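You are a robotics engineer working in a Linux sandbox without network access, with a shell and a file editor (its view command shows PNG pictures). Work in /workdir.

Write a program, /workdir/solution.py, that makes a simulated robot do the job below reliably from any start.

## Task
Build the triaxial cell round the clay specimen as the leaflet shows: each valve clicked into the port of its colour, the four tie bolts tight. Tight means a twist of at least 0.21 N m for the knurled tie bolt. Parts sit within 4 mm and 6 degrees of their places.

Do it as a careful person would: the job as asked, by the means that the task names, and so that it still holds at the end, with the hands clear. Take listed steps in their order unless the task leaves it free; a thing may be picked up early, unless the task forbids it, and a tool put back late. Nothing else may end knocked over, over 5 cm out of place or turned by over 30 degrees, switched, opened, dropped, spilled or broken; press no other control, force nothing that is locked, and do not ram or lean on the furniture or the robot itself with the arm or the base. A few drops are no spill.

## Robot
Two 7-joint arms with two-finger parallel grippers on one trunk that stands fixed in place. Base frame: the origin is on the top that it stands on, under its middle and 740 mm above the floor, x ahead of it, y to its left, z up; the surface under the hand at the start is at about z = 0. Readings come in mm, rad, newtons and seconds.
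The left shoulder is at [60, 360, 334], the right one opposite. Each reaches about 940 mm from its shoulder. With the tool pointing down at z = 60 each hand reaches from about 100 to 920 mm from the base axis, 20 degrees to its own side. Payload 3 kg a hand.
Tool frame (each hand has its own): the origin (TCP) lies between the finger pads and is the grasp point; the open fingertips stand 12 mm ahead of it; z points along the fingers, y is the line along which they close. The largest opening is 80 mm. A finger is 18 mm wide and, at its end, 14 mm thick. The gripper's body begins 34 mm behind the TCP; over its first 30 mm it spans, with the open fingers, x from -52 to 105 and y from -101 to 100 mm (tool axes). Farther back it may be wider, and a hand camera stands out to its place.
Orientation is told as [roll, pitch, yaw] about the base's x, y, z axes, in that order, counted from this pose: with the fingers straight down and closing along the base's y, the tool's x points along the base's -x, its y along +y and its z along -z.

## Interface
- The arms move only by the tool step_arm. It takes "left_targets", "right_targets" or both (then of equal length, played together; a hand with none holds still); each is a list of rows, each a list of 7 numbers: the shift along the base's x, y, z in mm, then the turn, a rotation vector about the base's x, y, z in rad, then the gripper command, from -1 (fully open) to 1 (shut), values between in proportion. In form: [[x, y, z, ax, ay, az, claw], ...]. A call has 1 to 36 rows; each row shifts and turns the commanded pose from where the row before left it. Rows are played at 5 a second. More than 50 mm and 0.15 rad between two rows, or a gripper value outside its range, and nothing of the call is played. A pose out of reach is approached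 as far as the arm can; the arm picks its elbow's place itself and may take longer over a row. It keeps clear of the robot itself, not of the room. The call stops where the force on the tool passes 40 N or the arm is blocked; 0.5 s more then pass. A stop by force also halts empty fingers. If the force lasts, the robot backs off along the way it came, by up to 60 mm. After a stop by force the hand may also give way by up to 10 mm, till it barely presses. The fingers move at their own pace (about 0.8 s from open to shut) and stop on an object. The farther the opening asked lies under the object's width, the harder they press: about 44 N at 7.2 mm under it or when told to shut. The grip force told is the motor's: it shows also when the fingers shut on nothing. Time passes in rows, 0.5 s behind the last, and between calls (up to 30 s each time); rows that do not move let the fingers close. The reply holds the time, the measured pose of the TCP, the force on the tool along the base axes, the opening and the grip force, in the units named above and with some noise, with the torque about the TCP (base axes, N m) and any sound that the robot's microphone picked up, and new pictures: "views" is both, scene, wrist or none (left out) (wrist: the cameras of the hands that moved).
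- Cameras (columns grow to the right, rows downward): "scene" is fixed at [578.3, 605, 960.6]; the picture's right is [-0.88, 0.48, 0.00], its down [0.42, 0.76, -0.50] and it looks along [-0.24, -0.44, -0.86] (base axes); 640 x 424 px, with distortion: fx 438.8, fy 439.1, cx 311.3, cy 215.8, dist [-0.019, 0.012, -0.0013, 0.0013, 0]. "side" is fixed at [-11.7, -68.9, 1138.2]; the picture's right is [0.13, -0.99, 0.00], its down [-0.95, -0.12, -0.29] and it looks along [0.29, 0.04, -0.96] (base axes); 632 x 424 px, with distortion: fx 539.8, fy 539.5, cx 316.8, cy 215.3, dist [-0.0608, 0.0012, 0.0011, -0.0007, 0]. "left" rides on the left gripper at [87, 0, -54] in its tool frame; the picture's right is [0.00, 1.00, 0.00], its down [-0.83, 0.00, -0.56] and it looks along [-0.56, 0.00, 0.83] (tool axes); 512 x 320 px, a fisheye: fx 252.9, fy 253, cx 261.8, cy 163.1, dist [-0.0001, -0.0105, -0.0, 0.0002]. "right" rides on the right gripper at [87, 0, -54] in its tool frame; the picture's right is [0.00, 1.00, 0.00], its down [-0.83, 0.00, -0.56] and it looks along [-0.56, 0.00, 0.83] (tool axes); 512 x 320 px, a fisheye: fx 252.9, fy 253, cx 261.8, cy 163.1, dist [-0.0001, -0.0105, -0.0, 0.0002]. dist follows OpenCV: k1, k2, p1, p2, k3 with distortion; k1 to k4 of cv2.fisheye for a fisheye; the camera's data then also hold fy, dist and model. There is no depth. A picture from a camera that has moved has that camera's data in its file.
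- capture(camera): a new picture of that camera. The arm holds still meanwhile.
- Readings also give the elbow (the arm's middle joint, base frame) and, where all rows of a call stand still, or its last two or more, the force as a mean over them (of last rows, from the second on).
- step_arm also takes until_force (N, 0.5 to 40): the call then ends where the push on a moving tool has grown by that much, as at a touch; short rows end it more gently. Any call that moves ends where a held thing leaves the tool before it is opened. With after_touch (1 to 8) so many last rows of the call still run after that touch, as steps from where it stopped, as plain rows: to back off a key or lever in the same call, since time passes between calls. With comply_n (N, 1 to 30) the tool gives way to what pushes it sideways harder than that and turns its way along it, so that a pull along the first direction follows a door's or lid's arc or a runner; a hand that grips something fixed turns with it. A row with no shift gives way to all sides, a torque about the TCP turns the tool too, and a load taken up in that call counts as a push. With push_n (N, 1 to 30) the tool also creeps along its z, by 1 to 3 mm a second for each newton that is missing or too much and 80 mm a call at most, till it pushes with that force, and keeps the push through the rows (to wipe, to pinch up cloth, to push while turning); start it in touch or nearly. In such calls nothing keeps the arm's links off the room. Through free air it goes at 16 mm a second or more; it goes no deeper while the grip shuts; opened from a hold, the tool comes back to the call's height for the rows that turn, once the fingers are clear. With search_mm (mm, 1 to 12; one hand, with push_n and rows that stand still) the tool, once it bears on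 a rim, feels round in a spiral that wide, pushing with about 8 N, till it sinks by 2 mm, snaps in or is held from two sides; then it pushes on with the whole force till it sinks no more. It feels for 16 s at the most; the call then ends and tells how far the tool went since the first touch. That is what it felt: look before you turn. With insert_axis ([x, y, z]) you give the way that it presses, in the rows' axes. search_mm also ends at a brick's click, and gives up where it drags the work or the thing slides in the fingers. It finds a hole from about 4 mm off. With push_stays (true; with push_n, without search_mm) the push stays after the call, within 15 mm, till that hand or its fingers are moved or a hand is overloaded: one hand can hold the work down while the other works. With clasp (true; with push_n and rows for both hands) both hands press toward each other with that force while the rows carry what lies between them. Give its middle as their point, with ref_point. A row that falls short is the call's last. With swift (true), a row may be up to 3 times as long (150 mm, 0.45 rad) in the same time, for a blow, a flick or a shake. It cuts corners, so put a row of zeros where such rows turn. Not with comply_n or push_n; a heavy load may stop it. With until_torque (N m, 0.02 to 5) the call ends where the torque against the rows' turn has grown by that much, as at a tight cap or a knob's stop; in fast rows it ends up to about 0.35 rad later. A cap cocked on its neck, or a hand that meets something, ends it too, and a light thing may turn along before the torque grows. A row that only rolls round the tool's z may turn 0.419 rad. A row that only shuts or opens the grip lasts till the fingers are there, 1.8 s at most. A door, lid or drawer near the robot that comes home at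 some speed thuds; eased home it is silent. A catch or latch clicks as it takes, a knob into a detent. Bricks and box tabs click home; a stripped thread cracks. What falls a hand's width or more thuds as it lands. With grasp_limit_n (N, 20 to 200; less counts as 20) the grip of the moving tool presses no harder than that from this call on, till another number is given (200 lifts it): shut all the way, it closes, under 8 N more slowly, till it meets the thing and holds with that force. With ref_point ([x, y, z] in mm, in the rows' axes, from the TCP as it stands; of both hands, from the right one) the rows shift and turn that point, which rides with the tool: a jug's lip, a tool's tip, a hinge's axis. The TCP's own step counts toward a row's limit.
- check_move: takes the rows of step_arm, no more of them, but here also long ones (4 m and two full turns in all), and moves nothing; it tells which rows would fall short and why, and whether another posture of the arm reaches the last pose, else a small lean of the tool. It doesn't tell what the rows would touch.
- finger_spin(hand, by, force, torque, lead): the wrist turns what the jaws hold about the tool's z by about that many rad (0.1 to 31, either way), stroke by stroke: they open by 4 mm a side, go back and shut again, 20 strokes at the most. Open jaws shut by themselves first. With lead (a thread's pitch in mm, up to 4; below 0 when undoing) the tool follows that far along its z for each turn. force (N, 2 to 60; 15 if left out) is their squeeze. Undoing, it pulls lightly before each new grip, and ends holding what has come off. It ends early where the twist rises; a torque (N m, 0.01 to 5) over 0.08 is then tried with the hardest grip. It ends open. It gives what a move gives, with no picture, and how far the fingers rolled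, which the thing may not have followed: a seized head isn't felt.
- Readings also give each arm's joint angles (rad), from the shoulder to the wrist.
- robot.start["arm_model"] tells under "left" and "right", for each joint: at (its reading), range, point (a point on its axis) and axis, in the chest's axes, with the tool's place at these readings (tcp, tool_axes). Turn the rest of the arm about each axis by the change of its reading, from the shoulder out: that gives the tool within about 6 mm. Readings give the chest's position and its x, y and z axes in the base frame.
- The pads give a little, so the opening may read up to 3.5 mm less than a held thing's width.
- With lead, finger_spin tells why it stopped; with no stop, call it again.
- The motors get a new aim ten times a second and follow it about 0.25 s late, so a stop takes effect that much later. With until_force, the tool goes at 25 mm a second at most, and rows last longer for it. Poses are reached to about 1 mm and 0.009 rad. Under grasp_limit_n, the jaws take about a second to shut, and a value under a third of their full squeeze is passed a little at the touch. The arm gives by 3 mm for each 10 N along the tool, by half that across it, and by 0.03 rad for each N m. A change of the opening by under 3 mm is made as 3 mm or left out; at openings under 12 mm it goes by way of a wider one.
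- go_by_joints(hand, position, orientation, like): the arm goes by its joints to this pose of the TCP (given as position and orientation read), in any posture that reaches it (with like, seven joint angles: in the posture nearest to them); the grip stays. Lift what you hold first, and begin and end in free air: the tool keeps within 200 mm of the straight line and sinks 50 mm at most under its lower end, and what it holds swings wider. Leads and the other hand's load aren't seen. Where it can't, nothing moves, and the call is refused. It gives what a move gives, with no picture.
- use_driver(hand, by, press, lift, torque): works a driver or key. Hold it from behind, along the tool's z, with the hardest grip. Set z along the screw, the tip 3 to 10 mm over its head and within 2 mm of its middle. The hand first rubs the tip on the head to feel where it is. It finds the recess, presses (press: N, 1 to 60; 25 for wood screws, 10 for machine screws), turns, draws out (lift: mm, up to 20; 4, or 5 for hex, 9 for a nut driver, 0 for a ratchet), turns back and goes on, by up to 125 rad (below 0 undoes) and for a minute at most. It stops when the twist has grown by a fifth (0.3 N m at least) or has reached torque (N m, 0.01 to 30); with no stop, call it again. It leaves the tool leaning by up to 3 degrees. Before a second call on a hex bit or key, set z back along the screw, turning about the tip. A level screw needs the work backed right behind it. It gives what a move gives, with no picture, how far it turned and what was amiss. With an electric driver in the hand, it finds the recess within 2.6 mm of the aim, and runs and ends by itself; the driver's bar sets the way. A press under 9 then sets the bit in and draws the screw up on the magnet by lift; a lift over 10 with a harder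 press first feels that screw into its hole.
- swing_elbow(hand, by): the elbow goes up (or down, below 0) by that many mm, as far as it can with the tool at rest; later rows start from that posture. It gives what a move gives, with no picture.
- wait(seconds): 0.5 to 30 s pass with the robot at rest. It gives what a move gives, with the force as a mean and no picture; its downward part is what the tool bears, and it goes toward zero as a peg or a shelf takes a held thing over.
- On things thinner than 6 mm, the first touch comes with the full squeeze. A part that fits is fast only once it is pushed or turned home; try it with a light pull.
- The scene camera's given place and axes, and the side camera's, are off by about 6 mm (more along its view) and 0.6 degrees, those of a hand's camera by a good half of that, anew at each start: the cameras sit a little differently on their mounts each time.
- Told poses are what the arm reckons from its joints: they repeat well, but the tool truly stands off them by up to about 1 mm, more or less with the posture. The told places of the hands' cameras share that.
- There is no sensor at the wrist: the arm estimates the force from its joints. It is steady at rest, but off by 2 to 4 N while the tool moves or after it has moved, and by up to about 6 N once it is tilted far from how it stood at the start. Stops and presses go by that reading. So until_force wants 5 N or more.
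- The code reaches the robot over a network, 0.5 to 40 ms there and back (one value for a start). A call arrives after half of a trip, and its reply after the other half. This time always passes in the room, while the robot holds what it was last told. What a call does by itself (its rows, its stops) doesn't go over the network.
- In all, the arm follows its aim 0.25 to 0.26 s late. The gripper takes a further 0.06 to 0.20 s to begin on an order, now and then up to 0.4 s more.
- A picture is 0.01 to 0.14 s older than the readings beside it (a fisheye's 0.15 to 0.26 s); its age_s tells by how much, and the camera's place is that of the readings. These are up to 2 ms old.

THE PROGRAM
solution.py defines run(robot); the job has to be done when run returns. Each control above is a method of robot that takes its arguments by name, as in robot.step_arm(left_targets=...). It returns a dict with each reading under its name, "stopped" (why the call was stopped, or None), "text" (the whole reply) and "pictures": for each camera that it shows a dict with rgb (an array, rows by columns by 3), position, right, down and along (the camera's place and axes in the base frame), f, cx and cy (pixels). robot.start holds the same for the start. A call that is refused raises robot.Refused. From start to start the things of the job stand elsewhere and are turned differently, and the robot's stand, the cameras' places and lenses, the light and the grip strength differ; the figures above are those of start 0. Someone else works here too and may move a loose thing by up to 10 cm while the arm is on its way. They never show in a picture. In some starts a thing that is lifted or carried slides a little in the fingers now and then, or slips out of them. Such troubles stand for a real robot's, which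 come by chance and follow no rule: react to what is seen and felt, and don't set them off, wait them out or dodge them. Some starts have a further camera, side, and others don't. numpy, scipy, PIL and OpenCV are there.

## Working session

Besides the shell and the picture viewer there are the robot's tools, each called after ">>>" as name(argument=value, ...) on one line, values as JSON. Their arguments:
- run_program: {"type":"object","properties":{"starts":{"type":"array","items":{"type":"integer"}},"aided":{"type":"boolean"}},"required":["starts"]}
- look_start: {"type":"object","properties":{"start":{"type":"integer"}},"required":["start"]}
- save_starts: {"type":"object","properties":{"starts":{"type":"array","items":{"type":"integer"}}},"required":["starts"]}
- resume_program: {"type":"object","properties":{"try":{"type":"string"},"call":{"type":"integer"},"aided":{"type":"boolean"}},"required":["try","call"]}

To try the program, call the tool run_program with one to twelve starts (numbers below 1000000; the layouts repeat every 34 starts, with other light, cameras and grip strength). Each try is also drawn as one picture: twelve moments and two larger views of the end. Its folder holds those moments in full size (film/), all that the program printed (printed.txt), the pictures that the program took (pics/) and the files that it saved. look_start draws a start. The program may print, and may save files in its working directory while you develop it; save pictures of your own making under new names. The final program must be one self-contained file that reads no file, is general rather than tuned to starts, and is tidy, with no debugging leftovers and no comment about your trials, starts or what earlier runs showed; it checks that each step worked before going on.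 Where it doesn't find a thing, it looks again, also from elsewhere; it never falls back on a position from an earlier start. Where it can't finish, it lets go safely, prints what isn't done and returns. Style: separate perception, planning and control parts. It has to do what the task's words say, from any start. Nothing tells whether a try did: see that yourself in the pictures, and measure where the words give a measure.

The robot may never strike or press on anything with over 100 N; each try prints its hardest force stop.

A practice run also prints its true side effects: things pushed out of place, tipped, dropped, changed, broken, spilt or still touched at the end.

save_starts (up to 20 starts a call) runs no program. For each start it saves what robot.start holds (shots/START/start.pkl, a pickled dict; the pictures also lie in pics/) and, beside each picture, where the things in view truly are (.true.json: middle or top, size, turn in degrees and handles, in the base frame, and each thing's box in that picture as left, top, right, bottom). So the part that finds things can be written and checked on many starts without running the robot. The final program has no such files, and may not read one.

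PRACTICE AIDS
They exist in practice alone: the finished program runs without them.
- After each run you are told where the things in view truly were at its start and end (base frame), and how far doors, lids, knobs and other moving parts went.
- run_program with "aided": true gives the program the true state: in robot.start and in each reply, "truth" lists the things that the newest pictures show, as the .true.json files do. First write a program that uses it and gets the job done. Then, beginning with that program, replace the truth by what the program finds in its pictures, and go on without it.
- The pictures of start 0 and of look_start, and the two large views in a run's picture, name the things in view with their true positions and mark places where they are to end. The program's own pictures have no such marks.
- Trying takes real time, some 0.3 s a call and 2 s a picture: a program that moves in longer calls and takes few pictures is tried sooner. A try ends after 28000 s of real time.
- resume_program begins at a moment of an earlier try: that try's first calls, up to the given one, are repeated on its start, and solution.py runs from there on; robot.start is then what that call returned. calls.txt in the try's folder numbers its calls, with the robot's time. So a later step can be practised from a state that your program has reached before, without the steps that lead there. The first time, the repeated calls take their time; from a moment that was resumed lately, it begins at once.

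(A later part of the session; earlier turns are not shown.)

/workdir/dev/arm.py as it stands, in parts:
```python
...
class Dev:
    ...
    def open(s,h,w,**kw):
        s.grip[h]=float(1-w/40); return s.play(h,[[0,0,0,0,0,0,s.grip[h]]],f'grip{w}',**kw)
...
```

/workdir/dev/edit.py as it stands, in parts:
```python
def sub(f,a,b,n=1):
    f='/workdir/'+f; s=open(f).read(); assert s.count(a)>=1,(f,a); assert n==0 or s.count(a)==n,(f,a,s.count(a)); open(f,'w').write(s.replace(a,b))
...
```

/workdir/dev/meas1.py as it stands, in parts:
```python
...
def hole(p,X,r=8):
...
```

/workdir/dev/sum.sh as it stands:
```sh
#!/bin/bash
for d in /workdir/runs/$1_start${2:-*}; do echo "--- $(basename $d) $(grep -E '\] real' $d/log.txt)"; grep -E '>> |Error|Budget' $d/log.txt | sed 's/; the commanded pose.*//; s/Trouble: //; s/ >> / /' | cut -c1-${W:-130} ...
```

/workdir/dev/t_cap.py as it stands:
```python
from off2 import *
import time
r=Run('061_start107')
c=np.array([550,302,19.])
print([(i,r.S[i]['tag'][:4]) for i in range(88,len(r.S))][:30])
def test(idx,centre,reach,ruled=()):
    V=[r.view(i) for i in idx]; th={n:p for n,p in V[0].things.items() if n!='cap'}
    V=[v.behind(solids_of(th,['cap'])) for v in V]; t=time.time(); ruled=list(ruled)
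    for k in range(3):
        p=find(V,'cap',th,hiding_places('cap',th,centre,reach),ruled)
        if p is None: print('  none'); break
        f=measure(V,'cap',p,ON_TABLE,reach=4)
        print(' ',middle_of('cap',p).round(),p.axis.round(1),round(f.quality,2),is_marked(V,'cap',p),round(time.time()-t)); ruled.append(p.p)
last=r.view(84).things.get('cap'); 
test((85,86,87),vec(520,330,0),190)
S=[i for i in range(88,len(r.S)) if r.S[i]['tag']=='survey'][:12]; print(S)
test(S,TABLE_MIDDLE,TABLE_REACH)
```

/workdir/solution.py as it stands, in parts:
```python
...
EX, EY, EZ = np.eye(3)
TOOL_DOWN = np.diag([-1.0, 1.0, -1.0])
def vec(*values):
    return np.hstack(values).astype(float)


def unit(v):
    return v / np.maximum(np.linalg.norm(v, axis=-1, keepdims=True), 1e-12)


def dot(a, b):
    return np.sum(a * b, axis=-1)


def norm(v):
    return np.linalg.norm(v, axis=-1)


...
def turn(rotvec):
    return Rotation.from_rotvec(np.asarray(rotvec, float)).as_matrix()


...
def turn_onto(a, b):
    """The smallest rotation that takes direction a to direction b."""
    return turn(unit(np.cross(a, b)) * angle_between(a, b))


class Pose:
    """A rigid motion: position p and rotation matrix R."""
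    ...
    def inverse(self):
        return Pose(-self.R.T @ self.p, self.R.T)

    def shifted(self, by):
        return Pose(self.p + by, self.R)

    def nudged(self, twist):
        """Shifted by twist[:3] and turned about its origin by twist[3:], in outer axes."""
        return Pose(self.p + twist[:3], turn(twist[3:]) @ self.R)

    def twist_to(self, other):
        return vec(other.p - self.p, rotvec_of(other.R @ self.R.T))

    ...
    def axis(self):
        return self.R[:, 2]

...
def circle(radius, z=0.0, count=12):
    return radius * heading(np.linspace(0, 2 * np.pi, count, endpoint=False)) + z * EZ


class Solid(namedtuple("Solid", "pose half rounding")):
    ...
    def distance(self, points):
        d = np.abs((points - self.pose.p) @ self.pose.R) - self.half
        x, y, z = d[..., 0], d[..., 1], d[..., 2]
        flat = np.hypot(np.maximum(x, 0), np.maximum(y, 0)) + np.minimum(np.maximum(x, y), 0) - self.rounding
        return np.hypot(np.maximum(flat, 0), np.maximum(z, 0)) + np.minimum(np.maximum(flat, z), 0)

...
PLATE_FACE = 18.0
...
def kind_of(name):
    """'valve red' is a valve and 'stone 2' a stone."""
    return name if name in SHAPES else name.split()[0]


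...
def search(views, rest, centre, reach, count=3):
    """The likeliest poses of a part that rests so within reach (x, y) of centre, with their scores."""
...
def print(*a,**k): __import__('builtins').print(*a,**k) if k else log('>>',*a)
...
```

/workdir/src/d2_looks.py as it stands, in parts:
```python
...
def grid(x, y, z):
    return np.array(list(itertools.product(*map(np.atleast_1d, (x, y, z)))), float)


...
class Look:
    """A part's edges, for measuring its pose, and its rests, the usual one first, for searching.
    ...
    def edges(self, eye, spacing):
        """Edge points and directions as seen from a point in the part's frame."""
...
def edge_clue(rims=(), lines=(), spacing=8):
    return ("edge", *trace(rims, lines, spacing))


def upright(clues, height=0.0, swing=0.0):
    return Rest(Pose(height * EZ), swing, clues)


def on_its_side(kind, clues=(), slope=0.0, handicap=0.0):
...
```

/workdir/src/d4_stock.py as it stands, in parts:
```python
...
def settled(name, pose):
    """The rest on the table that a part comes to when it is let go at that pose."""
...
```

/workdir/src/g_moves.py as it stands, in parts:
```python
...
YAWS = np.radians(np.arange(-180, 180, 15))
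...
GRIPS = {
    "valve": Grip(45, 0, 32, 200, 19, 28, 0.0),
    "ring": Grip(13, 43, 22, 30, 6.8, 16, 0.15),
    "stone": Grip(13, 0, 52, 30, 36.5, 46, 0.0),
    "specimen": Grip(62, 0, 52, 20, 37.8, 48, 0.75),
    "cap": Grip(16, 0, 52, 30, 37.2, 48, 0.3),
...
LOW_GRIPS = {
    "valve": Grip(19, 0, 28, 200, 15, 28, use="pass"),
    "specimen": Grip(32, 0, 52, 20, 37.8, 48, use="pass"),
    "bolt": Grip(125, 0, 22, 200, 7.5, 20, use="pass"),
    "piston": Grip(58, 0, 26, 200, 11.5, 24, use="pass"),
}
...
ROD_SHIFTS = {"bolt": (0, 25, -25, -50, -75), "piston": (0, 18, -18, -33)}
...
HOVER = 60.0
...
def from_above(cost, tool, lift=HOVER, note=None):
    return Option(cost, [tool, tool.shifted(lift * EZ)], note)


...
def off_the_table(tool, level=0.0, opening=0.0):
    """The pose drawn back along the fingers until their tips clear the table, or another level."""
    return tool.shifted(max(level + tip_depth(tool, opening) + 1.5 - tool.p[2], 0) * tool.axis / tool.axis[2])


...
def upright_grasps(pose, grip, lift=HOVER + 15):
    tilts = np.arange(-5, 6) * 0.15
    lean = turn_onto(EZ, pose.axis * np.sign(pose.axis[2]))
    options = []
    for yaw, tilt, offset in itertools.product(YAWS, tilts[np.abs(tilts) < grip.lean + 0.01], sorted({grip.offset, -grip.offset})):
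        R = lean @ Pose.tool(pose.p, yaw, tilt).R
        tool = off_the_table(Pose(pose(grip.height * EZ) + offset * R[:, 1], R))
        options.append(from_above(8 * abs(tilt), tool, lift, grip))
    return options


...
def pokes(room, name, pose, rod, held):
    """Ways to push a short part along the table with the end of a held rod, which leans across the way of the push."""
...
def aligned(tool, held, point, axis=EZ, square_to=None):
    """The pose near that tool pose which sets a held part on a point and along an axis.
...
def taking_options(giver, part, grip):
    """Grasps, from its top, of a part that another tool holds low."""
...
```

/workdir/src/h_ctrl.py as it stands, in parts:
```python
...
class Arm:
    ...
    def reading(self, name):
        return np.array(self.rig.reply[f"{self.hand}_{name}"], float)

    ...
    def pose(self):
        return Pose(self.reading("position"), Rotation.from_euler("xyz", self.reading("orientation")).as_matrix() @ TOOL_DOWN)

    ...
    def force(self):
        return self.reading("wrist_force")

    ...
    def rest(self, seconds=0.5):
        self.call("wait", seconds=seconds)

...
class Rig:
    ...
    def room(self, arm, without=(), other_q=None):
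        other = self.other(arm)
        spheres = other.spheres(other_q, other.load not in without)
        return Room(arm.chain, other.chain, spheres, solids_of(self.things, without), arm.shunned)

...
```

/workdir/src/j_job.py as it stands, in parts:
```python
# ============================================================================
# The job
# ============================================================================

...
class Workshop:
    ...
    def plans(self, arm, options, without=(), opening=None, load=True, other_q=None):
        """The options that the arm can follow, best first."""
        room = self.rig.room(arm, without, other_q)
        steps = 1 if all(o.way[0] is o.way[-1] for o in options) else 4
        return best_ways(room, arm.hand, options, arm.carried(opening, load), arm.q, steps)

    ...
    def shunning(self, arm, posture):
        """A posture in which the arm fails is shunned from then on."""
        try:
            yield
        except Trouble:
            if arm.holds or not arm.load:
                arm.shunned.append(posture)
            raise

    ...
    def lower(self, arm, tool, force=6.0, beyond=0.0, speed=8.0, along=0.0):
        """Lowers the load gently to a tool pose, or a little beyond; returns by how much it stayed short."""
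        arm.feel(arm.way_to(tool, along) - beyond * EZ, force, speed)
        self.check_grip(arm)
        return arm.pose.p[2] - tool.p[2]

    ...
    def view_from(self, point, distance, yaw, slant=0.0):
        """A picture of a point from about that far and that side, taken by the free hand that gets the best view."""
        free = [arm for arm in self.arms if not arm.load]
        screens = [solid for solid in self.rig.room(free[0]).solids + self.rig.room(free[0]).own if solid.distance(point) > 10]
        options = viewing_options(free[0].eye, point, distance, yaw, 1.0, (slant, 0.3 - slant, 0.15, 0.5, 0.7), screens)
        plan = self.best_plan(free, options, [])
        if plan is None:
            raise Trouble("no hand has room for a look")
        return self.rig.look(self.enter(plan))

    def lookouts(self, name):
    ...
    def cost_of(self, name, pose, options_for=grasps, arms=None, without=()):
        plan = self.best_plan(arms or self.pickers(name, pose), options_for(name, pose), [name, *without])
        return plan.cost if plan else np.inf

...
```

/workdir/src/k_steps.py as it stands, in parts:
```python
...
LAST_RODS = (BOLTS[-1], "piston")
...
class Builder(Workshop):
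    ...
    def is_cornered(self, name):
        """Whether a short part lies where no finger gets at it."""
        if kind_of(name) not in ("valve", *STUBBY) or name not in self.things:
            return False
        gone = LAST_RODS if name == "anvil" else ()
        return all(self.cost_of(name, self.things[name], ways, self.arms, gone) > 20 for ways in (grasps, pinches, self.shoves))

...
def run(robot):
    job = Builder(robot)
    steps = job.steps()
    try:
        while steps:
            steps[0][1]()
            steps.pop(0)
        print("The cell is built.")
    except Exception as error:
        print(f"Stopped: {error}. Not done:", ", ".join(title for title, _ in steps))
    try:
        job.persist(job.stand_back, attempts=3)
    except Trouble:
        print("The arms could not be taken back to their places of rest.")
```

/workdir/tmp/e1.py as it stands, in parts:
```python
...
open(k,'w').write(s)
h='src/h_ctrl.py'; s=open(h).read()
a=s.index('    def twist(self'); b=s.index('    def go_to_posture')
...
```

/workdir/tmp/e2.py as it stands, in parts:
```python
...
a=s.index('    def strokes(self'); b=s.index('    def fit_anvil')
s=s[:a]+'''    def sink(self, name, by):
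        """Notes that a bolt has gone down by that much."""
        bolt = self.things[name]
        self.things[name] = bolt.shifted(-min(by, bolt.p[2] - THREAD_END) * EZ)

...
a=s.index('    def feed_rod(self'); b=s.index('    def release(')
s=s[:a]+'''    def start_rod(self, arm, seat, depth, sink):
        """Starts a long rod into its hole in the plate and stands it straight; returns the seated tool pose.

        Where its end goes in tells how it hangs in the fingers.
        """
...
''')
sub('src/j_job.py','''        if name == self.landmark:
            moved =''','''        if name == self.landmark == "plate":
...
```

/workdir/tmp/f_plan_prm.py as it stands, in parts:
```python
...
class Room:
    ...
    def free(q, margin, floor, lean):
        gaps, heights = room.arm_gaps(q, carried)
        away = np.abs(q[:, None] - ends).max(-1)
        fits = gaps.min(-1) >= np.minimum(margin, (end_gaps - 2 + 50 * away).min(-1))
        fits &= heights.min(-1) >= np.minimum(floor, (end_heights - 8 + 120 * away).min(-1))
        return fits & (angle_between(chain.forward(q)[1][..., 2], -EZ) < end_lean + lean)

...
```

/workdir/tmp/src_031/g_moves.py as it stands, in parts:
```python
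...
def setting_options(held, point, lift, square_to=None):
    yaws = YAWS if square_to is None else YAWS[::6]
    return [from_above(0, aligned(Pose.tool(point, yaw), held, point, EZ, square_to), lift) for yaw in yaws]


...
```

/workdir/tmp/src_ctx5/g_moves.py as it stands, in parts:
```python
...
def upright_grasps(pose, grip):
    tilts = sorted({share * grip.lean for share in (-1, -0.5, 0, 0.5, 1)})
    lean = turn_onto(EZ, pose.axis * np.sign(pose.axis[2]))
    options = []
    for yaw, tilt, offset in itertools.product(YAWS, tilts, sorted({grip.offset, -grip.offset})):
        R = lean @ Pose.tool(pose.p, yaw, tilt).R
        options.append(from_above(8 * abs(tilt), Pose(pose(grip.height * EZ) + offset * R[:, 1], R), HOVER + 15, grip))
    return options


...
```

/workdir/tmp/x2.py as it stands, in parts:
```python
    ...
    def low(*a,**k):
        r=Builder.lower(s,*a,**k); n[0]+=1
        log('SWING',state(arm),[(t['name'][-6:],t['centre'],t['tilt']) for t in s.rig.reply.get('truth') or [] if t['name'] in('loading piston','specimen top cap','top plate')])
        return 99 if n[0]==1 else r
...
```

```bash
cd /workdir; for s in 106 46 78 38 34; do echo "--- $s"; grep -E '>>|cornered|shove |put_away|dab in|gauge|reach_for|== seek|Error' runs/063_start$s/log.txt | sed 's/; the commanded pose.*//; s/ park.*//' | cut -c1-120 | head -32; done
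```

```text
--- 106
[ 196.8] cornered valve red True
[ 243.5]    reach_for bolt 1 grasps right cost 1.4 own 0.0
[ 251.2] == shove valve red
[ 260.6]    reach_for valve red <lambda> right cost 7.7 own 7.7
[ 274.1]    shove valve red now [ 229.99 -357.58    7.17]
[ 274.1] cornered valve red False
[ 275.6] == shove valve red
[ 293.1] >> Trouble: go_by_joints was refused: it found no way there; nothing moved.
[ 295.2] == put_away
[ 316.0]    gauge 0.4 held [ -0.36  -0.78 184.1 ]
[ 323.4]    dab in at [-0.24 -0.41 -0.  ]
[ 328.4] cornered valve red False
[ 367.0]    reach_for valve red pinches right cost 3.1 own 1.5
[ 416.0]    reach_for valve red grasps left cost 5.4 own 2.5
[ 465.5]    dab in at [-0.18  0.4   0.  ]
[ 486.2] >> done
--- 46
[ 179.4] cornered valve blue True
[ 219.1]    reach_for bolt 1 grasps right cost 1.9 own 0.0
[ 226.1] == shove valve blue
[ 241.4] >> Trouble: the right arm does not take the planned posture.
[ 243.4] == put_away
[ 258.8]    gauge 0.3 held [ -0.2    0.05 184.6 ]
[ 262.2]    dab in at [-0.83  0.55  0.  ]
[ 267.1] cornered valve blue True
[ 287.9]    reach_for bolt 1 grasps right cost 1.4 own 0.0
[ 296.6] == shove valve blue
[ 303.7]    reach_for valve blue <lambda> right cost 12.8 own 10.9
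[ 314.0]    shove valve blue now [ 157.08 -456.6     7.17]
[ 314.0] cornered valve blue False
[ 317.2] == shove valve blue
[ 325.6]    reach_for valve blue <lambda> right cost 5.6 own 5.0
[ 337.3]    shove valve blue now [ 126.75 -514.2     7.17]
[ 337.3] cornered valve blue False
[ 337.3] == put_away
[ 353.9]    gauge 0.4 held [ -0.59   2.   184.59]
[ 358.0]    dab in at [-0.72  0.68 -0.01]
[ 390.1]    reach_for valve blue pinches right cost 3.1 own 0.2
[ 405.2] >> Trouble: go_by_joints was refused: it found no way there; nothing moved.
[ 407.2] == put_away
[ 428.1] cornered valve blue False
[ 450.8] >> Trouble: no hand has room at the valve blue.
[ 453.2] == seek valve blue
[ 508.6] cornered valve blue False
[ 537.2]    reach_for valve blue pinches right cost 7.6 own 0.1
[ 599.7]    reach_for valve blue grasps left cost 1.6 own 1.0
[ 646.2]    dab in at [-0.15  0.49 -0.  ]
[ 661.4] >> done
--- 78
[ 168.3] cornered anvil True
[ 203.9]    reach_for bolt 4 grasps left cost 0.8 own 0.0
[ 212.3] == shove anvil
[ 219.7]    reach_for anvil <lambda> left cost 20.7 own 16.4
[ 230.0]    shove anvil now [ 196.28 -430.3     0.  ]
[ 230.0] cornered anvil False
[ 231.3] == shove anvil
[ 236.8]    reach_for anvil <lambda> left cost 29.6 own 21.4
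[ 246.7]    shove anvil now [ 173.92 -391.48    0.  ]
[ 246.7] cornered anvil True
[ 249.8] == shove anvil
[ 253.0]    reach_for anvil <lambda> left cost 23.2 own 15.9
[ 261.4]    shove anvil now [ 188.7  -434.76    0.  ]
[ 261.4] cornered anvil False
[ 261.4] == put_away
[ 276.8]    gauge 0.9 held [  0.11  -0.82 185.1 ]
[ 280.2]    dab in at [ 0.52 -0.35  0.  ]
[ 299.5]    reach_for anvil grasps right cost 5.4 own 2.4
[ 323.2] >> done
--- 38
[ 188.3] cornered valve red False
[ 230.1]    reach_for bolt 4 grasps left cost 1.2 own 0.0
[ 236.7] == shove valve red
[ 249.1]    reach_for valve red <lambda> left cost 7.4 own 3.7
[ 261.8] >> Trouble: the valve red is not where it was.
[ 264.0] == seek valve red
[ 313.7] == put_away
[ 336.2]    gauge 0.7 held [ -0.16  -0.46 184.5 ]
[ 341.0]    dab in at [ 0.5  0.1 -0. ]
[ 346.0] cornered valve red False
[ 380.6]    reach_for valve red pinches right cost 2.6 own 0.2
[ 432.1]    reach_for valve red grasps left cost 3.3 own 3.0
[ 486.6]    dab in at [ 0.14 -0.   -0.  ]
[ 512.5] >> done
--- 34
[ 175.5] cornered valve red False
[ 210.7]    reach_for bolt 2 grasps left cost 0.8 own 0.0
[ 217.3] == shove valve red
[ 230.8]    reach_for valve red <lambda> left cost 5.0 own 4.8
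[ 242.1]    shove valve red now [ 110.22 -273.11    7.17]
[ 242.1] cornered valve red False
[ 242.1] == put_away
[ 262.1]    gauge 0.6 held [  0.65   0.1  184.4 ]
[ 265.5]    dab in at [ 0.37 -0.18 -0.  ]
[ 294.2]    reach_for valve red pinches left cost 4.8 own 3.4
[ 312.6] == seek valve red
[ 362.6]    reach_for valve red grasps left cost 2.1 own 1.0
[ 410.5]    dab in at [-0.11  0.09 -0.  ]
[ 425.6] >> done
```

```bash
cd /workdir; ./build.sh; cat src/a_head.py; python3 - <<'EOF'
import ast,re,collections
s=open('/workdir/solution.py').read(); t=ast.parse(s)
used=collections.Counter(re.findall(r'[A-Za-z_]\w*',re.sub(r'""".*?"""|#[^\n]*','',s,flags=re.S)))
names=set()
for n in ast.walk(t):
    if isinstance(n,(ast.FunctionDef,ast.ClassDef)): names.add(n.name)
    if isinstance(n,ast.Name) and isinstance(n.ctx,ast.Store): names.add(n.id)
    if isinstance(n,ast.alias): names.add((n.asname or n.name).split('.')[0])
    if isinstance(n,ast.Attribute) and isinstance(n.ctx,ast.Store): names.add(n.attr)
    if isinstance(n,ast.arg): names.add(n.arg)
print('unused',[n for n in names if used[n]<2 and not n.startswith('__')])
for f in ast.walk(t):
    if isinstance(f,ast.FunctionDef):
        st={n.id for n in ast.walk(f) if isinstance(n,ast.Name) and isinstance(n.ctx,ast.Store)}|{a.arg for a in f.args.args}
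        ld={n.id for n in ast.walk(f) if isinstance(n,ast.Name) and isinstance(n.ctx,ast.Load)}
        u=st-ld-{'_','self'}
        if u: print('local unused',f.name,u)
import builtins
allst=names|set(dir(builtins))|{h.name for h in ast.walk(t) if isinstance(h,ast.ExceptHandler)}
print('undefined',{n.id for n in ast.walk(t) if isinstance(n,ast.Name) and n.id not in allst})
L=s.split('\n'); print(len(L),'lines; longest',max(map(len,L)),sum(len(l)>120 for l in L),'over 120',sum(len(l)>130 for l in L),'over 130')
print([l.strip() for l in L if re.search(r'\b(trial run|tries showed|earlier run|start \d|layout|TODO|debug|truth|open\(|pickle)',l)])
print([l.strip()[:110] for l in L if 'print(' in l])
EOF
```

```text
2990 solution.py
"""Build the triaxial cell round the clay specimen, in the leaflet's order.

The file has five parts: the parts' dimensions and plain geometry, perception,
planning, control, and the job itself.  Lengths are in mm, angles in rad.
"""
import copy
import itertools
from collections import namedtuple
from contextlib import contextmanager

import cv2
import numpy as np
from scipy import ndimage
from scipy.optimize import least_squares
from scipy.sparse.csgraph import dijkstra
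from scipy.spatial.distance import cdist
from scipy.spatial.transform import Rotation

unused ['dijkstra', 'ndimage', 'least_squares', 'run']
local unused postures {'upper'}
undefined set()
2991 lines; longest 133 34 over 120 4 over 130
[]
['def footprint(name, pose):', 'rim, centre, level = footprint(name, pose), middle_of(name, pose), level_of(name, pose)', 'rim = footprint(name, pose) - centre', 'breadths = np.ptp(footprint(name, pose) @ asides.T, axis=0)', 'rim, radius = footprint(name, pose) - middle, TURNED[kind_of(rod)][0][0]', 'print("The bolts still gave a little in the last round.")', 'print(f"Trouble: {trouble}.")', 'print("The cell is built.")', 'print(f"Stopped: {error}. Not done:", ", ".join(title for title, _ in steps))', 'print("The arms could not be taken back to their places of rest.")']
```

```bash
cd /workdir; sed -n 150,283p src/f_plan.py; sed -n '/=== *$/,$p' src/b_geom.py | grep -E '^(def|class|#)' | head -40; grep -n -B1 -A1 '^# [A-Z][a-z]*\(:.*\)\?$' solution.py | grep -v '====' | grep '#' | head -20
```

```text
def same_pose(pose, p, R):
    return (norm(p - pose.p) < 12) & (np.abs(R - pose.R).max((-1, -2)) < 0.12)


def best_ways(room, hand, options, carried, now, steps=4, enough=3):
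    """The cheapest options with postures for them, best first."""
    chain = room.chain
    if not options:
        return []
    p, R = map(np.array, zip(*(between(o.way, steps) for o in options)))
    own_cost = np.array([o.cost for o in options])
    bound = own_cost + crowding(ease(room.tool_gaps(p, R, carried), carried[:, 3]).min(-1))
    order = [k for k in np.argsort(bound, kind="stable") if np.isfinite(bound[k])]
    plans = []
    for first in range(0, len(order), 12):
        batch = np.array(order[first:first + 12])
        if len(plans) >= enough and plans[0].cost < bound[batch[0]] + 1.5:
            break
        which, inner = chain.postures(p[batch, 0], R[batch, 0])
        keep = chain.slack(inner) > 0.04
        which, inner = batch[which[keep]], inner[keep]
        if not len(inner):
            continue
        cost, entry = follow(room, inner, p[which], R[which], carried)
        middle = (chain.low + chain.high) / 2
        cost += own_cost[which] + 0.25 * np.abs(entry - now).max(-1) + 0.1 * norm(entry - now)
        cost += 0.15 * ((inner - middle)[:, [0, 2, 4]] ** 2).sum(-1)
        for posture in room.shunned:
            cost += 8 * (np.minimum(norm(entry - posture), norm(inner - posture)) < 0.7)
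            cost += 4 * same_pose(chain.pose(posture), p[which], R[which]).any(-1)
        for k in np.unique(which):
            best = min(np.flatnonzero(which == k), key=cost.__getitem__)
            if np.isfinite(cost[best]):
                plans.append(Plan(cost[best], hand, options[k], entry[best], inner[best]))
        plans.sort(key=lambda plan: plan.cost)
    return plans


class Router:
    """Finds postures that lead from one posture to another by straight joint moves.

    The tool keeps well away from everything where it can, and near upright if asked.
    """

    # Tries, gap to keep, height to keep and lean allowed, from generous to tight.
    STAGES = ((40, 35, 160, 0.35), (80, 25, 120, 0.7), (500, 15, 60, 1.5))

    def __init__(self, room, start, goal, carried, upright, rng):
        self.room, self.chain, self.carried, self.upright, self.rng = room, room.chain, carried, upright, rng
        self.ends = np.array([start, goal])
        self.end_gaps, self.end_heights = (np.min(v, -1) for v in room.arm_gaps(self.ends, carried))
        self.end_lean = self.lean(self.ends).max()

    def lean(self, q):
        return angle_between(self.chain.forward(q)[1][..., 2], -EZ)

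    def advance(self, a, b, stage):
        """The farthest posture that is come to on the way from a to b."""
        _, margin, floor, lean = stage
        q = np.linspace(a, b, int(np.abs(b - a).max() / 0.04) + 3)
        gaps, heights = self.room.arm_gaps(q, self.carried)
        away = np.abs(q[:, None] - self.ends).max(-1)
        fits = gaps.min(-1) >= np.minimum(margin, (self.end_gaps - 2 + 50 * away).min(-1))
        fits &= heights.min(-1) >= np.minimum(floor, (self.end_heights - 8 + 120 * away).min(-1))
        fits &= self.lean(q) < self.end_lean + lean + (0 if self.upright else 0.6)
        return b if fits.all() else q[max(fits.argmin() - 3, 0)]

    def sample(self, near):
        """A random posture, mostly with the tool higher and more upright than in posture near."""
        rng, chain = self.rng, self.chain
        q = near + rng.normal(0, rng.uniform(0.1, 0.7), 7)
        if rng.uniform() < 0.7:
            raised = chain.forward(near)[0] + vec(rng.normal(0, 70, 2), rng.uniform(0, 250))
            for share in (0.25, 0.5, 1.0):
                p, R = chain.forward(q)
                q = chain.track(q, p + share * (raised - p), turn(share * np.cross(R[:, 2], -EZ)) @ R, 1)
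        return np.clip(q, chain.low + 0.08, chain.high - 0.08)

    def connect(self, stage):
        """Grows a tree of paths from either end until the two meet."""
        trees = [[[end]] for end in self.ends]

        def nearest(tree, q):
            return min(tree, key=lambda path: norm(path[-1] - q))

        grown = trees[0][0]
        for k in range(stage[0]):
            met = nearest(trees[1 - k % 2], grown[-1])
            if self.advance(grown[-1], met[-1], stage) is met[-1]:
                return grown + met[::-1] if k % 2 == 0 else met + grown[::-1]
            tree = trees[1 - k % 2]
            pool = tree if self.rng.uniform() < 0.7 else trees[k % 2]
            target = self.sample(pool[self.rng.integers(len(pool))][-1])
            grown = nearest(tree, target)
            step = self.advance(grown[-1], target, stage)
            if norm(step - grown[-1]) > 0.1:
                grown = grown + [step]
                tree.append(grown)
        return None

    def shortened(self, path, stage):
        """The path without needless corners, and with the others cut as far as they can be."""
        k = 1
        while k < len(path) - 1:
            before, corner, after = path[k - 1:k + 2]
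            middle = (before + after) / 2
            for share in (1.0, 0.7, 0.4, 0.0):
                cut = corner + share * (middle - corner)
                if self.advance(before, cut, stage) is cut and self.advance(cut, after, stage) is after:
                    break
            path[k:k + 1] = [] if share == 1.0 else [cut]
            k += share != 1.0
        return path

    def route(self):
        """The postures after the start, or None."""
        for stage in self.STAGES:
            path = self.connect(stage)
            if path:
                return self.shortened(self.shortened(path, stage), stage)[1:]
        return None


def legs(chain, start, goal):
    """A straight joint move, cut into pieces in which the tool goes nearly straight."""
    p = chain.forward(np.linspace(start, goal, 9))[0]
    bulge = norm(p - np.linspace(p[0], p[-1], 9)).max()
    if bulge < 90 and p[:, 2].min() > min(p[0, 2], p[-1, 2]) - 25 and np.abs(goal - start)[:6].max() < 1.6:
        return [goal]
    middle = (start + goal) / 2
    return legs(chain, start, middle) + legs(chain, middle, goal)


# ============================================================================
# Geometry
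# ============================================================================
def vec(*values):
def unit(v):
def dot(a, b):
def norm(v):
def wrap(angle, period=2 * np.pi):
def turn(rotvec):
def rotvec_of(matrix):
def heading(angle):
def bearing(v):
def across(axis):
def angle_between(a, b):
def turn_onto(a, b):
class Pose:
def circle(radius, z=0.0, count=12):
class Solid(namedtuple("Solid", "pose half rounding")):
20:# Geometry
234:# Perception: pictures
406:# Perception: what the parts look like
596:# Perception: searching and measuring
937:# Planning: the arms, the room and ways through it
1389:# Planning: where a hand may go to look, to grasp and to put down
1811:# Control
```

```bash
cd /workdir; awk 'length>120{print FILENAME":"FNR":"$0}' src/*.py | sed 's/^src\///'; grep -n -B3 -A3 'upper' src/e_kin.py | head -30; head -3 src/d4_stock.py src/k_steps.py src/e_kin.py
```

```text
d1_view.py:142:            return cv2.GaussianBlur(np.dstack([(red + green + blue) / 1.5, 1.5 * (red - green), red + green - 2 * blue]), None, 0.7)
d1_view.py:145:            tensor = cv2.GaussianBlur(np.dstack([dot(dx, dx) - dot(dy, dy), 2 * dot(dx, dy), dot(dx, dx) + dot(dy, dy)]), None, 0.8)
d2_looks.py:103:    upended = on_its_head("valve", [(colour, circle(8.5, 36, 8)), ("yellow", circle(6, 13, 6)), (beside[0], circle(22, 40, 8))])
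d2_looks.py:111:    return Look([upright([("wood", patches), edge_clue(lines=edges[4:], spacing=15)], swing=np.pi / 2)], holes, lines=edges)
d2_looks.py:137:    return Look([upright(clues, swing=np.pi)], holes + [(16, 46), (7.1, 46), (16, PLATE_FACE)], [(16, PLATE_FACE, 46)], face)
d2_looks.py:150:    streaks = [edge_clue(lines=[(vec(0, y, 0), vec(0, y, 115)) for y in ys], spacing=s) for ys, s in (((0,), 12), ((-3, 3), 5))]
d2_looks.py:173:                     leanings=[on_its_side("bolt", knob, slope, 0.04) for slope in (-0.1, -0.26, -0.42, -0.6, 0.2, 0.35)],
d2_looks.py:177:                       leanings=[on_its_side("piston", piston, slope, 0.06) for slope in (0.25, 0.5, 0.75)], hallmark=steel),
d3_find.py:163:        swings = [measure([view], name, tool * Pose(slide * EZ, turn(EY * swing)) * held, spread + vec(0, 0, 2, 0, 0.03, 0), tool, 6)
d4_stock.py:44:    others = [solid.at(place) for other, place in things.items() if other not in (name, "leaflet") for solid in opaque(other)]
e_kin.py:152:            return np.arctan2(dot(np.cross(before, after), about), dot(before, after) - dot(before, about) * dot(after, about))
f_plan.py:63:                near = (low[2] < last[2]) & (low[0] < last[0]) & (high[0] > first[0]) & (low[1] < last[1]) & (high[1] > first[1])
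g_moves.py:117:    for shift, askew, tilt, lean in itertools.product(shifts or ROD_SHIFTS.get(kind, (0,)), (0, 0.2, -0.2), tilts, leans):
g_moves.py:123:            options.append(from_above(abs(shift) / 20 + 5 * abs(askew) + 10 * abs(tilt) + 8 * abs(lean), tool, note=grip))
g_moves.py:149:    for yaw, tilt, offset in itertools.product(YAWS, tilts[np.abs(tilts) < grip.lean + 0.01], sorted({grip.offset, -grip.offset})):
g_moves.py:172:        grip = LOW_GRIPS[kind]._replace(opening=LOW_GRIPS[kind].width + 8, release=LOW_GRIPS[kind].width + 10, use="shift")
g_moves.py:201:                options += [from_above(cost + 6 * abs(tilt), off_the_table(Pose.tool(point, yaw, tilt), level), HOVER, grip)
g_moves.py:336:    squared = turn_onto(held.axis, EY * np.sign(held.axis[1]) if abs(held.axis[1]) > 0.7 else unit(held.axis * [1, 0, 1]))
g_moves.py:359:    tools = [aligned(Pose.tool(point, yaw), held, point, EZ, square_to) for yaw in (YAWS if square_to is None else YAWS[::6])]
g_moves.py:371:    for x, y, z, yaw, slope in itertools.product((330, 250, 410), (0, -80, 80), (300, 380, 460), (0, 0.5, -0.5), (0, -0.3)):
h_ctrl.py:34:        return Pose(self.reading("position"), Rotation.from_euler("xyz", self.reading("orientation")).as_matrix() @ TOOL_DOWN)
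j_job.py:177:            self.things.update({part: moved * self.things[part] for part in ["base"] + self.fitted if part in self.things})
j_job.py:196:        screens = [solid for solid in self.rig.room(free[0]).solids + self.rig.room(free[0]).own if solid.distance(point) > 10]
j_job.py:295:                return arm, plan._replace(option=plan.option._replace(way=[tool.nudged(twist) for tool in plan.option.way]))
j_job.py:380:            cost = plan.cost + min(self.cost_of(name, settled(name, plan.option.way[0] * arm.held)), 50) if plan else np.inf
j_job.py:415:                takes = self.plans(taker, taking_options(tool, tool * held, grip), [name], grip.opening, other_q=offer.inner)
j_job.py:430:        take = min((o.way[0] for o in taking_options(giver.pose, pose, grip)), key=lambda t: norm(taker.pose.twist_to(t)[3:]))
j_job.py:453:        """Notes where a part has gone that left the hand at that pose.  A bolt that ran through the plate stands in it."""
k_steps.py:159:            if is_home() or arm.force[2] - unloaded > most or arm.shift(vec(0.6 * (tool.p - arm.pose.p)[:2], -1.8, 0, 0, 0), 10):
k_steps.py:203:        return all(self.cost_of(name, self.things[name], ways, self.arms, gone) > 20 for ways in (grasps, pinches, self.shoves))
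k_steps.py:209:        cost, held = self.cost_of(rod, self.things[rod], grasps, [arm]), Pose.tool(GRIPS[kind_of(rod)].height * EZ).inverse()
k_steps.py:210:        return cost + self.cost_of(name, self.things[name], self.pokes(rod, held), [arm], [rod]) if cost < 20 else np.inf
k_steps.py:259:            costs = {name: self.cost_of(name, self.things[name], arms=self.arms) for name in failures if name in self.things}
k_steps.py:281:                short = self.lower(arm, tool.shifted(level * EZ), 8 if level > 4 else 6, speed=25 if name == "chamber" else 8)
50-        self.hand = hand_spheres(self.side)
51-
52-    def _link_spheres(self):
53:        shoulder, _, upper, elbow, wrist, _, last = self.points
54-        axes, inward = self.axes, -self.side * self.axes[5]
55-        fore = unit(axes[4] * dot(axes[4], wrist - elbow))
56-        root = wrist - fore * dot(wrist - elbow, fore)
57-        hub = last + self.tool.axis * dot(wrist - last, self.tool.axis)
58-        groups = [(0, beads(shoulder - 72 * axes[1], shoulder + 72 * axes[1], 60, 1.2)),
59:                  (2, beads(shoulder + 0.35 * (upper - shoulder), shoulder + 0.85 * (upper - shoulder), 63)),
60-                  (3, beads(elbow - 58 * axes[3], elbow + 58 * axes[3], 58, 1.0)),
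61-                  (3, beads(root + 60 * fore, root + 170 * fore, 61)),
62-                  (4, beads(wrist - 175 * fore + 50 * inward, wrist - 50 * fore + 85 * inward, 44)),
--
127-
128-        Returns the index of the pose that each belongs to, and the joint angles.
129-        """
130:        shoulder, _, upper, elbow, wrist, _, last = self.points
131-        axes = self.axes
132:        upper_len, fore_len = norm(elbow - shoulder), norm(wrist - elbow)
133-        roll = np.linspace(self.low[6], self.high[6], count + 2)[1:-1]
134-        back = turn(np.outer(self.zero[6] - roll, axes[6]))
135-        whole = (R @ self.tool.R.T)[:, None]
--
138-        a6, a7 = link6 @ axes[5], link6 @ axes[6]
139-        reach = norm(w - shoulder)
140-        line = unit(w - shoulder)
141:        at_wrist = (reach ** 2 + fore_len ** 2 - upper_len ** 2) / (2 * reach * fore_len)
142:        at_shoulder = (reach ** 2 + upper_len ** 2 - fore_len ** 2) / (2 * reach * upper_len)
143:        fore_sign, upper_sign = np.sign(dot(axes[4], wrist - elbow)), np.sign(dot(axes[2], elbow - shoulder))
==> src/d4_stock.py <==
# Larger things come first, so that what they cover is not taken for a smaller one.
STOCK = ["leaflet", "base", "plate", "tray", "bolt rack", "valve stand", "ring", "stone 1", "stone 2", "specimen",
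         *BOLTS, *VALVES, "chamber", "anvil", "cap"]

==> src/k_steps.py <==
# Where each stacked part's underside comes to rest, and the height that it must clear to get there.
SEATS = {"ring": (22.0, 44), "stone 1": (44.0, 44), "specimen": (50.4, 50.4), "stone 2": (126.4, 126.4),
         "cap": (132.8, 132.8), "chamber": (27.0, 154), "plate": (161.0, 167)}

==> src/e_kin.py <==
# ============================================================================
# Planning: the arms, the room and ways through it
# ============================================================================
```

```bash
cd /workdir; cp -r src tmp/src_063; ./build.sh; cp solution.py tmp/before.py; cat > tmp/e.py <<'EOF'
import sys; sys.path.insert(0,'/workdir/dev')
from edit import *
def brk(f,at,indent,after=''):
    "line break after the text at, where the text after follows"
    sub('src/'+f,at+' '+after,at+'\n'+' '*indent+after)
sub('src/a_head.py','from scipy import ndimage\nfrom scipy.optimize import least_squares\nfrom scipy.sparse.csgraph import dijkstra\n','')
sub('src/e_kin.py','''        shoulder, _, upper, elbow, wrist, _, last = self.points
        axes = self.axes
''','''        shoulder, _, _, elbow, wrist, _, last = self.points
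        axes = self.axes
''')
sub('src/d4_stock.py','# Larger things come first','''# ============================================================================
# Perception: what is where on the table
# ============================================================================

# Larger things come first''')
sub('src/k_steps.py','# Where each stacked','''# ============================================================================
# The job: the leaflet's steps
# ============================================================================

# Where each stacked''')
sub('src/j_job.py','# The job\n','# The job: moves, looks and grasps\n')
sub('src/d1_view.py','''            return cv2.GaussianBlur(np.dstack([(red + green + blue) / 1.5, 1.5 * (red - green), red + green - 2 * blue]), None, 0.7)''',
'''            opponents = [(red + green + blue) / 1.5, 1.5 * (red - green), red + green - 2 * blue]
            return cv2.GaussianBlur(np.dstack(opponents), None, 0.7)''')
sub('src/d1_view.py','''            tensor = cv2.GaussianBlur(np.dstack([dot(dx, dx) - dot(dy, dy), 2 * dot(dx, dy), dot(dx, dx) + dot(dy, dy)]), None, 0.8)''',
'''            moments = [dot(dx, dx) - dot(dy, dy), 2 * dot(dx, dy), dot(dx, dx) + dot(dy, dy)]
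            tensor = cv2.GaussianBlur(np.dstack(moments), None, 0.8)''')
brk('d2_looks.py','("yellow", circle(6, 13, 6)),',36,'(beside[0]')
sub('src/d2_looks.py','''    return Look([upright([("wood", patches), edge_clue(lines=edges[4:], spacing=15)], swing=np.pi / 2)], holes, lines=edges)''',
'''    clues = [("wood", patches), edge_clue(lines=edges[4:], spacing=15)]
    return Look([upright(clues, swing=np.pi / 2)], holes, lines=edges)''')
sub('src/d2_looks.py','''    return Look([upright(clues, swing=np.pi)], holes + [(16, 46), (7.1, 46), (16, PLATE_FACE)], [(16, PLATE_FACE, 46)], face)''',
'''    bush = [(16, 46), (7.1, 46), (16, PLATE_FACE)]
    return Look([upright(clues, swing=np.pi)], holes + bush, [(16, PLATE_FACE, 46)], face)''')
brk('d2_looks.py','for y in ys], spacing=s)',15,'for ys')
brk('d2_looks.py','on_its_side("bolt", knob, slope, 0.04)',31,'for slope')
brk('d2_looks.py','for slope in (0.25, 0.5, 0.75)],',23,'hallmark')
brk('d3_find.py','turn(EY * swing)) * held,',26,'spread + vec')
brk('d4_stock.py','if other not in (name, "leaflet")',14,'for solid')
brk('e_kin.py','np.arctan2(dot(np.cross(before, after), about),',30,'dot(before')
sub('src/f_plan.py','''near = (low[2] < last[2]) & (low[0] < last[0]) & (high[0] > first[0]) & (low[1] < last[1]) & (high[1] > first[1])''',
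'''near = (low[2] < last[2]) & (low[0] < last[0]) & (low[1] < last[1])
                near &= (high[0] > first[0]) & (high[1] > first[1])''')
sub('src/g_moves.py','''    for shift, askew, tilt, lean in itertools.product(shifts or ROD_SHIFTS.get(kind, (0,)), (0, 0.2, -0.2), tilts, leans):''',
'''    shifts = shifts or ROD_SHIFTS.get(kind, (0,))
    for shift, askew, tilt, lean in itertools.product(shifts, (0, 0.2, -0.2), tilts, leans):''')
sub('src/g_moves.py','''            options.append(from_above(abs(shift) / 20 + 5 * abs(askew) + 10 * abs(tilt) + 8 * abs(lean), tool, note=grip))''',
'''            cost = abs(shift) / 20 + 5 * abs(askew) + 10 * abs(tilt) + 8 * abs(lean)
            options.append(from_above(cost, tool, note=grip))''')
sub('src/g_moves.py','''    tilts = np.arange(-5, 6) * 0.15
''','''    tilts = [tilt for tilt in np.arange(-5, 6) * 0.15 if abs(tilt) < grip.lean + 0.01]
''')
sub('src/g_moves.py','tilts[np.abs(tilts) < grip.lean + 0.01], sorted','tilts, sorted')
sub('src/g_moves.py','''        grip = LOW_GRIPS[kind]._replace(opening=LOW_GRIPS[kind].width + 8, release=LOW_GRIPS[kind].width + 10, use="shift")''',
'''        width = LOW_GRIPS[kind].width
        grip = LOW_GRIPS[kind]._replace(opening=width + 8, release=width + 10, use="shift")''')
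sub('src/g_moves.py','''                options += [from_above(cost + 6 * abs(tilt), off_the_table(Pose.tool(point, yaw, tilt), level), HOVER, grip)
                            for tilt in (0, 0.3, -0.3, -0.47, 0.7, 0.85)]''',
'''                for tilt in (0, 0.3, -0.3, -0.47, 0.7, 0.85):
                    tool = off_the_table(Pose.tool(point, yaw, tilt), level)
                    options.append(from_above(cost + 6 * abs(tilt), tool, HOVER, grip))''')
sub('src/g_moves.py','''    squared = turn_onto(held.axis, EY * np.sign(held.axis[1]) if abs(held.axis[1]) > 0.7 else unit(held.axis * [1, 0, 1]))''',
'''    endwise = abs(held.axis[1]) > 0.7
    squared = turn_onto(held.axis, EY * np.sign(held.axis[1]) if endwise else unit(held.axis * [1, 0, 1]))''')
sub('src/g_moves.py','''    tools = [aligned(Pose.tool(point, yaw), held, point, EZ, square_to) for yaw in (YAWS if square_to is None else YAWS[::6])]''',
'''    yaws = YAWS if square_to is None else YAWS[::6]
    tools = [aligned(Pose.tool(point, yaw), held, point, EZ, square_to) for yaw in yaws]''')
sub('src/g_moves.py','''    for x, y, z, yaw, slope in itertools.product((330, 250, 410), (0, -80, 80), (300, 380, 460), (0, 0.5, -0.5), (0, -0.3)):''',
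'''    places = grid((330, 250, 410), (0, -80, 80), (300, 380, 460))
    for (x, y, z), yaw, slope in itertools.product(places, (0, 0.5, -0.5), (0, -0.3)):''')
sub('src/h_ctrl.py','''        return Pose(self.reading("position"), Rotation.from_euler("xyz", self.reading("orientation")).as_matrix() @ TOOL_DOWN)''',
'''        turned = Rotation.from_euler("xyz", self.reading("orientation")).as_matrix()
        return Pose(self.reading("position"), turned @ TOOL_DOWN)''')
sub('src/j_job.py','''            self.things.update({part: moved * self.things[part] for part in ["base"] + self.fitted if part in self.things})''',
'''            for part in {"base", *self.fitted} & set(self.things):
                self.things[part] = moved * self.things[part]''')
sub('src/j_job.py','''        screens = [solid for solid in self.rig.room(free[0]).solids + self.rig.room(free[0]).own if solid.distance(point) > 10]''',
'''        room = self.rig.room(free[0])
        screens = [solid for solid in room.solids + room.own if solid.distance(point) > 10]''')
sub('src/j_job.py','''                return arm, plan._replace(option=plan.option._replace(way=[tool.nudged(twist) for tool in plan.option.way]))''',
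'''                way = [tool.nudged(twist) for tool in plan.option.way]
                return arm, plan._replace(option=plan.option._replace(way=way))''')
sub('src/j_job.py','''            cost = plan.cost + min(self.cost_of(name, settled(name, plan.option.way[0] * arm.held)), 50) if plan else np.inf
''','''            if plan is None:
                continue
            cost = plan.cost + min(self.cost_of(name, settled(name, plan.option.way[0] * arm.held)), 50)
''')
sub('src/j_job.py','''                takes = self.plans(taker, taking_options(tool, tool * held, grip), [name], grip.opening, other_q=offer.inner)''',
'''                options = taking_options(tool, tool * held, grip)
                takes = self.plans(taker, options, [name], grip.opening, other_q=offer.inner)''')
sub('src/j_job.py','''        take = min((o.way[0] for o in taking_options(giver.pose, pose, grip)), key=lambda t: norm(taker.pose.twist_to(t)[3:]))''',
'''        tools = [option.way[0] for option in taking_options(giver.pose, pose, grip)]
        take = min(tools, key=lambda tool: norm(taker.pose.twist_to(tool)[3:]))''')
sub('src/j_job.py','"""Notes where a part has gone that left the hand at that pose.  A bolt that ran through the plate stands in it."""','"""Notes where a part has gone that left the hand at that pose.  A bolt in the plate stays in its hole."""')
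sub('src/k_steps.py','''            if is_home() or arm.force[2] - unloaded > most or arm.shift(vec(0.6 * (tool.p - arm.pose.p)[:2], -1.8, 0, 0, 0), 10):''',
'''            step = vec(0.6 * (tool.p - arm.pose.p)[:2], -1.8, 0, 0, 0)
            if is_home() or arm.force[2] - unloaded > most or arm.shift(step, 10):''')
sub('src/k_steps.py','''        gone = LAST_RODS if name == "anvil" else ()
        return all(self.cost_of(name, self.things[name], ways, self.arms, gone) > 20''','''        pose, gone = self.things[name], LAST_RODS if name == "anvil" else ()
        return all(self.cost_of(name, pose, ways, self.arms, gone) > 20''')
sub('src/k_steps.py','''        cost, held = self.cost_of(rod, self.things[rod], grasps, [arm]), Pose.tool(GRIPS[kind_of(rod)].height * EZ).inverse()
        return cost + self.cost_of(name, self.things[name], self.pokes(rod, held), [arm], [rod]) if cost < 20 else np.inf''',
'''        taking = self.cost_of(rod, self.things[rod], grasps, [arm])
        if taking > 20:
            return np.inf
        held = Pose.tool(GRIPS[kind_of(rod)].height * EZ).inverse()
        return taking + self.cost_of(name, self.things[name], self.pokes(rod, held), [arm], [rod])''')
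sub('src/k_steps.py','''            costs = {name: self.cost_of(name, self.things[name], arms=self.arms) for name in failures if name in self.things}''',
'''            costs = {name: self.cost_of(name, pose, arms=self.arms) for name, pose in self.things.items() if name in failures}''')
brk('k_steps.py','costs = {name: self.cost_of(name, pose, arms=self.arms)',21,'for name')
sub('src/k_steps.py','''                short = self.lower(arm, tool.shifted(level * EZ), 8 if level > 4 else 6, speed=25 if name == "chamber" else 8)''',
'''                speed = 25 if name == "chamber" else 8
                short = self.lower(arm, tool.shifted(level * EZ), 8 if level > 4 else 6, speed=speed)''')
sub('src/k_steps.py','''    except Trouble:
        print("The arms could not be taken back to their places of rest.")''','''    except Exception as error:
        print(f"The arms could not be taken back to their places of rest: {error}.")''')
EOF
python3 tmp/e.py && ./build.sh; awk 'length>120{print FILENAME":"FNR":"$0}' src/*.py; python3 -c "import solution"; grep -n 'ndimage\|least_squares\|dijkstra' solution.py; diff <(python3 -c "import ast;print(ast.unparse(ast.parse(open('tmp/before.py').read())))") <(python3 -c "import ast;print(ast.unparse(ast.parse(open('solution.py').read())))") | grep -c '^>'; sed -n 136,152p src/d1_view.py; cd dev; timeout 300 python3 t_init.py 4 7; timeout 100 python3 t_cap.py 2>&1 | sed -n 2,3p
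```

```text
2990 solution.py
3028 solution.py
58
        if name == "balanced":
            image = self.rgb / self.eye.white
            grey = self.clear & (np.ptp(image, axis=-1) < 0.12 * image.max(-1))
            return image / np.percentile(image[grey] if grey.any() else image, 60)
        if name == "contrast":
            red, green, blue = np.moveaxis(np.sqrt(self.layer("balanced") + 0.05), -1, 0)
            opponents = [(red + green + blue) / 1.5, 1.5 * (red - green), red + green - 2 * blue]
            return cv2.GaussianBlur(np.dstack(opponents), None, 0.7)
        if name == "grain":
            dx, dy = (cv2.Sobel(self.layer("contrast"), -1, *order, scale=1 / 8) for order in ((1, 0), (0, 1)))
            moments = [dot(dx, dx) - dot(dy, dy), 2 * dot(dx, dy), dot(dx, dx) + dot(dy, dy)]
            tensor = cv2.GaussianBlur(np.dstack(moments), None, 0.8)
            return tensor[..., :2] / (tensor[..., 2:] + 0.025 ** 2)
        if name == "edgy":
            return norm(self.layer("grain"))
        if name == "hsv":
            return cv2.cvtColor(cv2.GaussianBlur(self.layer("balanced"), None, 0.7), cv2.COLOR_RGB2HSV)
4 ['valve red: dinf p16.7 s29.8', 'valve blue: dinf p10.6 s22.9', 'valve yellow: dinf p4.9 s10.7', 'stone 1: dinf p6.6 sinf', 'stone 2: dinf p7.0 sinf']
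7 ['valve red: dinf p3.3 s7.7', 'valve green: d8.5 p6.5 s7.8', 'specimen: dinf p8.7 sinf']
  [550. 302.  19.] [0.8 0.6 0. ] 0.7 True 5
  [549. 245.  19.] [-1. -0.  0.] 0.62 True 10
```

```bash
cd /workdir; diff <(python3 -c "import ast;print(ast.unparse(ast.parse(open('tmp/before.py').read())))") <(python3 -c "import ast;print(ast.unparse(ast.parse(open('solution.py').read())))") | grep '^>' | cut -c1-150 | sed -n 28,60p; grep -c 'hooks\|pickle' solution.py; rm -rf tmp/src_064; cp -r src tmp/src_064; md5sum solution.py
```

```text
>     for (x, y, z), yaw, slope in itertools.product(places, (0, 0.5, -0.5), (0, -0.3)):
>         turned = Rotation.from_euler('xyz', self.reading('orientation')).as_matrix()
>         return Pose(self.reading('position'), turned @ TOOL_DOWN)
>             for part in {'base', *self.fitted} & set(self.things):
>                 self.things[part] = moved * self.things[part]
>         room = self.rig.room(free[0])
>         screens = [solid for solid in room.solids + room.own if solid.distance(point) > 10]
>                 way = [tool.nudged(twist) for tool in plan.option.way]
>                 return (arm, plan._replace(option=plan.option._replace(way=way)))
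>             if plan is None:
>                 continue
>             cost = plan.cost + min(self.cost_of(name, settled(name, plan.option.way[0] * arm.held)), 50)
>                 options = taking_options(tool, tool * held, grip)
>                 takes = self.plans(taker, options, [name], grip.opening, other_q=offer.inner)
>         tools = [option.way[0] for option in taking_options(giver.pose, pose, grip)]
>         take = min(tools, key=lambda tool: norm(taker.pose.twist_to(tool)[3:]))
>         """Notes where a part has gone that left the hand at that pose.  A bolt in the plate stays in its hole."""
>             step = vec(0.6 * (tool.p - arm.pose.p)[:2], -1.8, 0, 0, 0)
>             if is_home() or arm.force[2] - unloaded > most or arm.shift(step, 10):
>         pose, gone = (self.things[name], LAST_RODS if name == 'anvil' else ())
>         return all((self.cost_of(name, pose, ways, self.arms, gone) > 20 for ways in (grasps, pinches, self.shoves)))
>         taking = self.cost_of(rod, self.things[rod], grasps, [arm])
>         if taking > 20:
>             return np.inf
>         held = Pose.tool(GRIPS[kind_of(rod)].height * EZ).inverse()
>         return taking + self.cost_of(name, self.things[name], self.pokes(rod, held), [arm], [rod])
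>             costs = {name: self.cost_of(name, pose, arms=self.arms) for name, pose in self.things.items() if name in failures}
>                 speed = 25 if name == 'chamber' else 8
>                 short = self.lower(arm, tool.shifted(level * EZ), 8 if level > 4 else 6, speed=speed)
>     except Exception as error:
>         print(f'The arms could not be taken back to their places of rest: {error}.')
0
d487b949b1aad3ec786b42af14c98b23  solution.py
```

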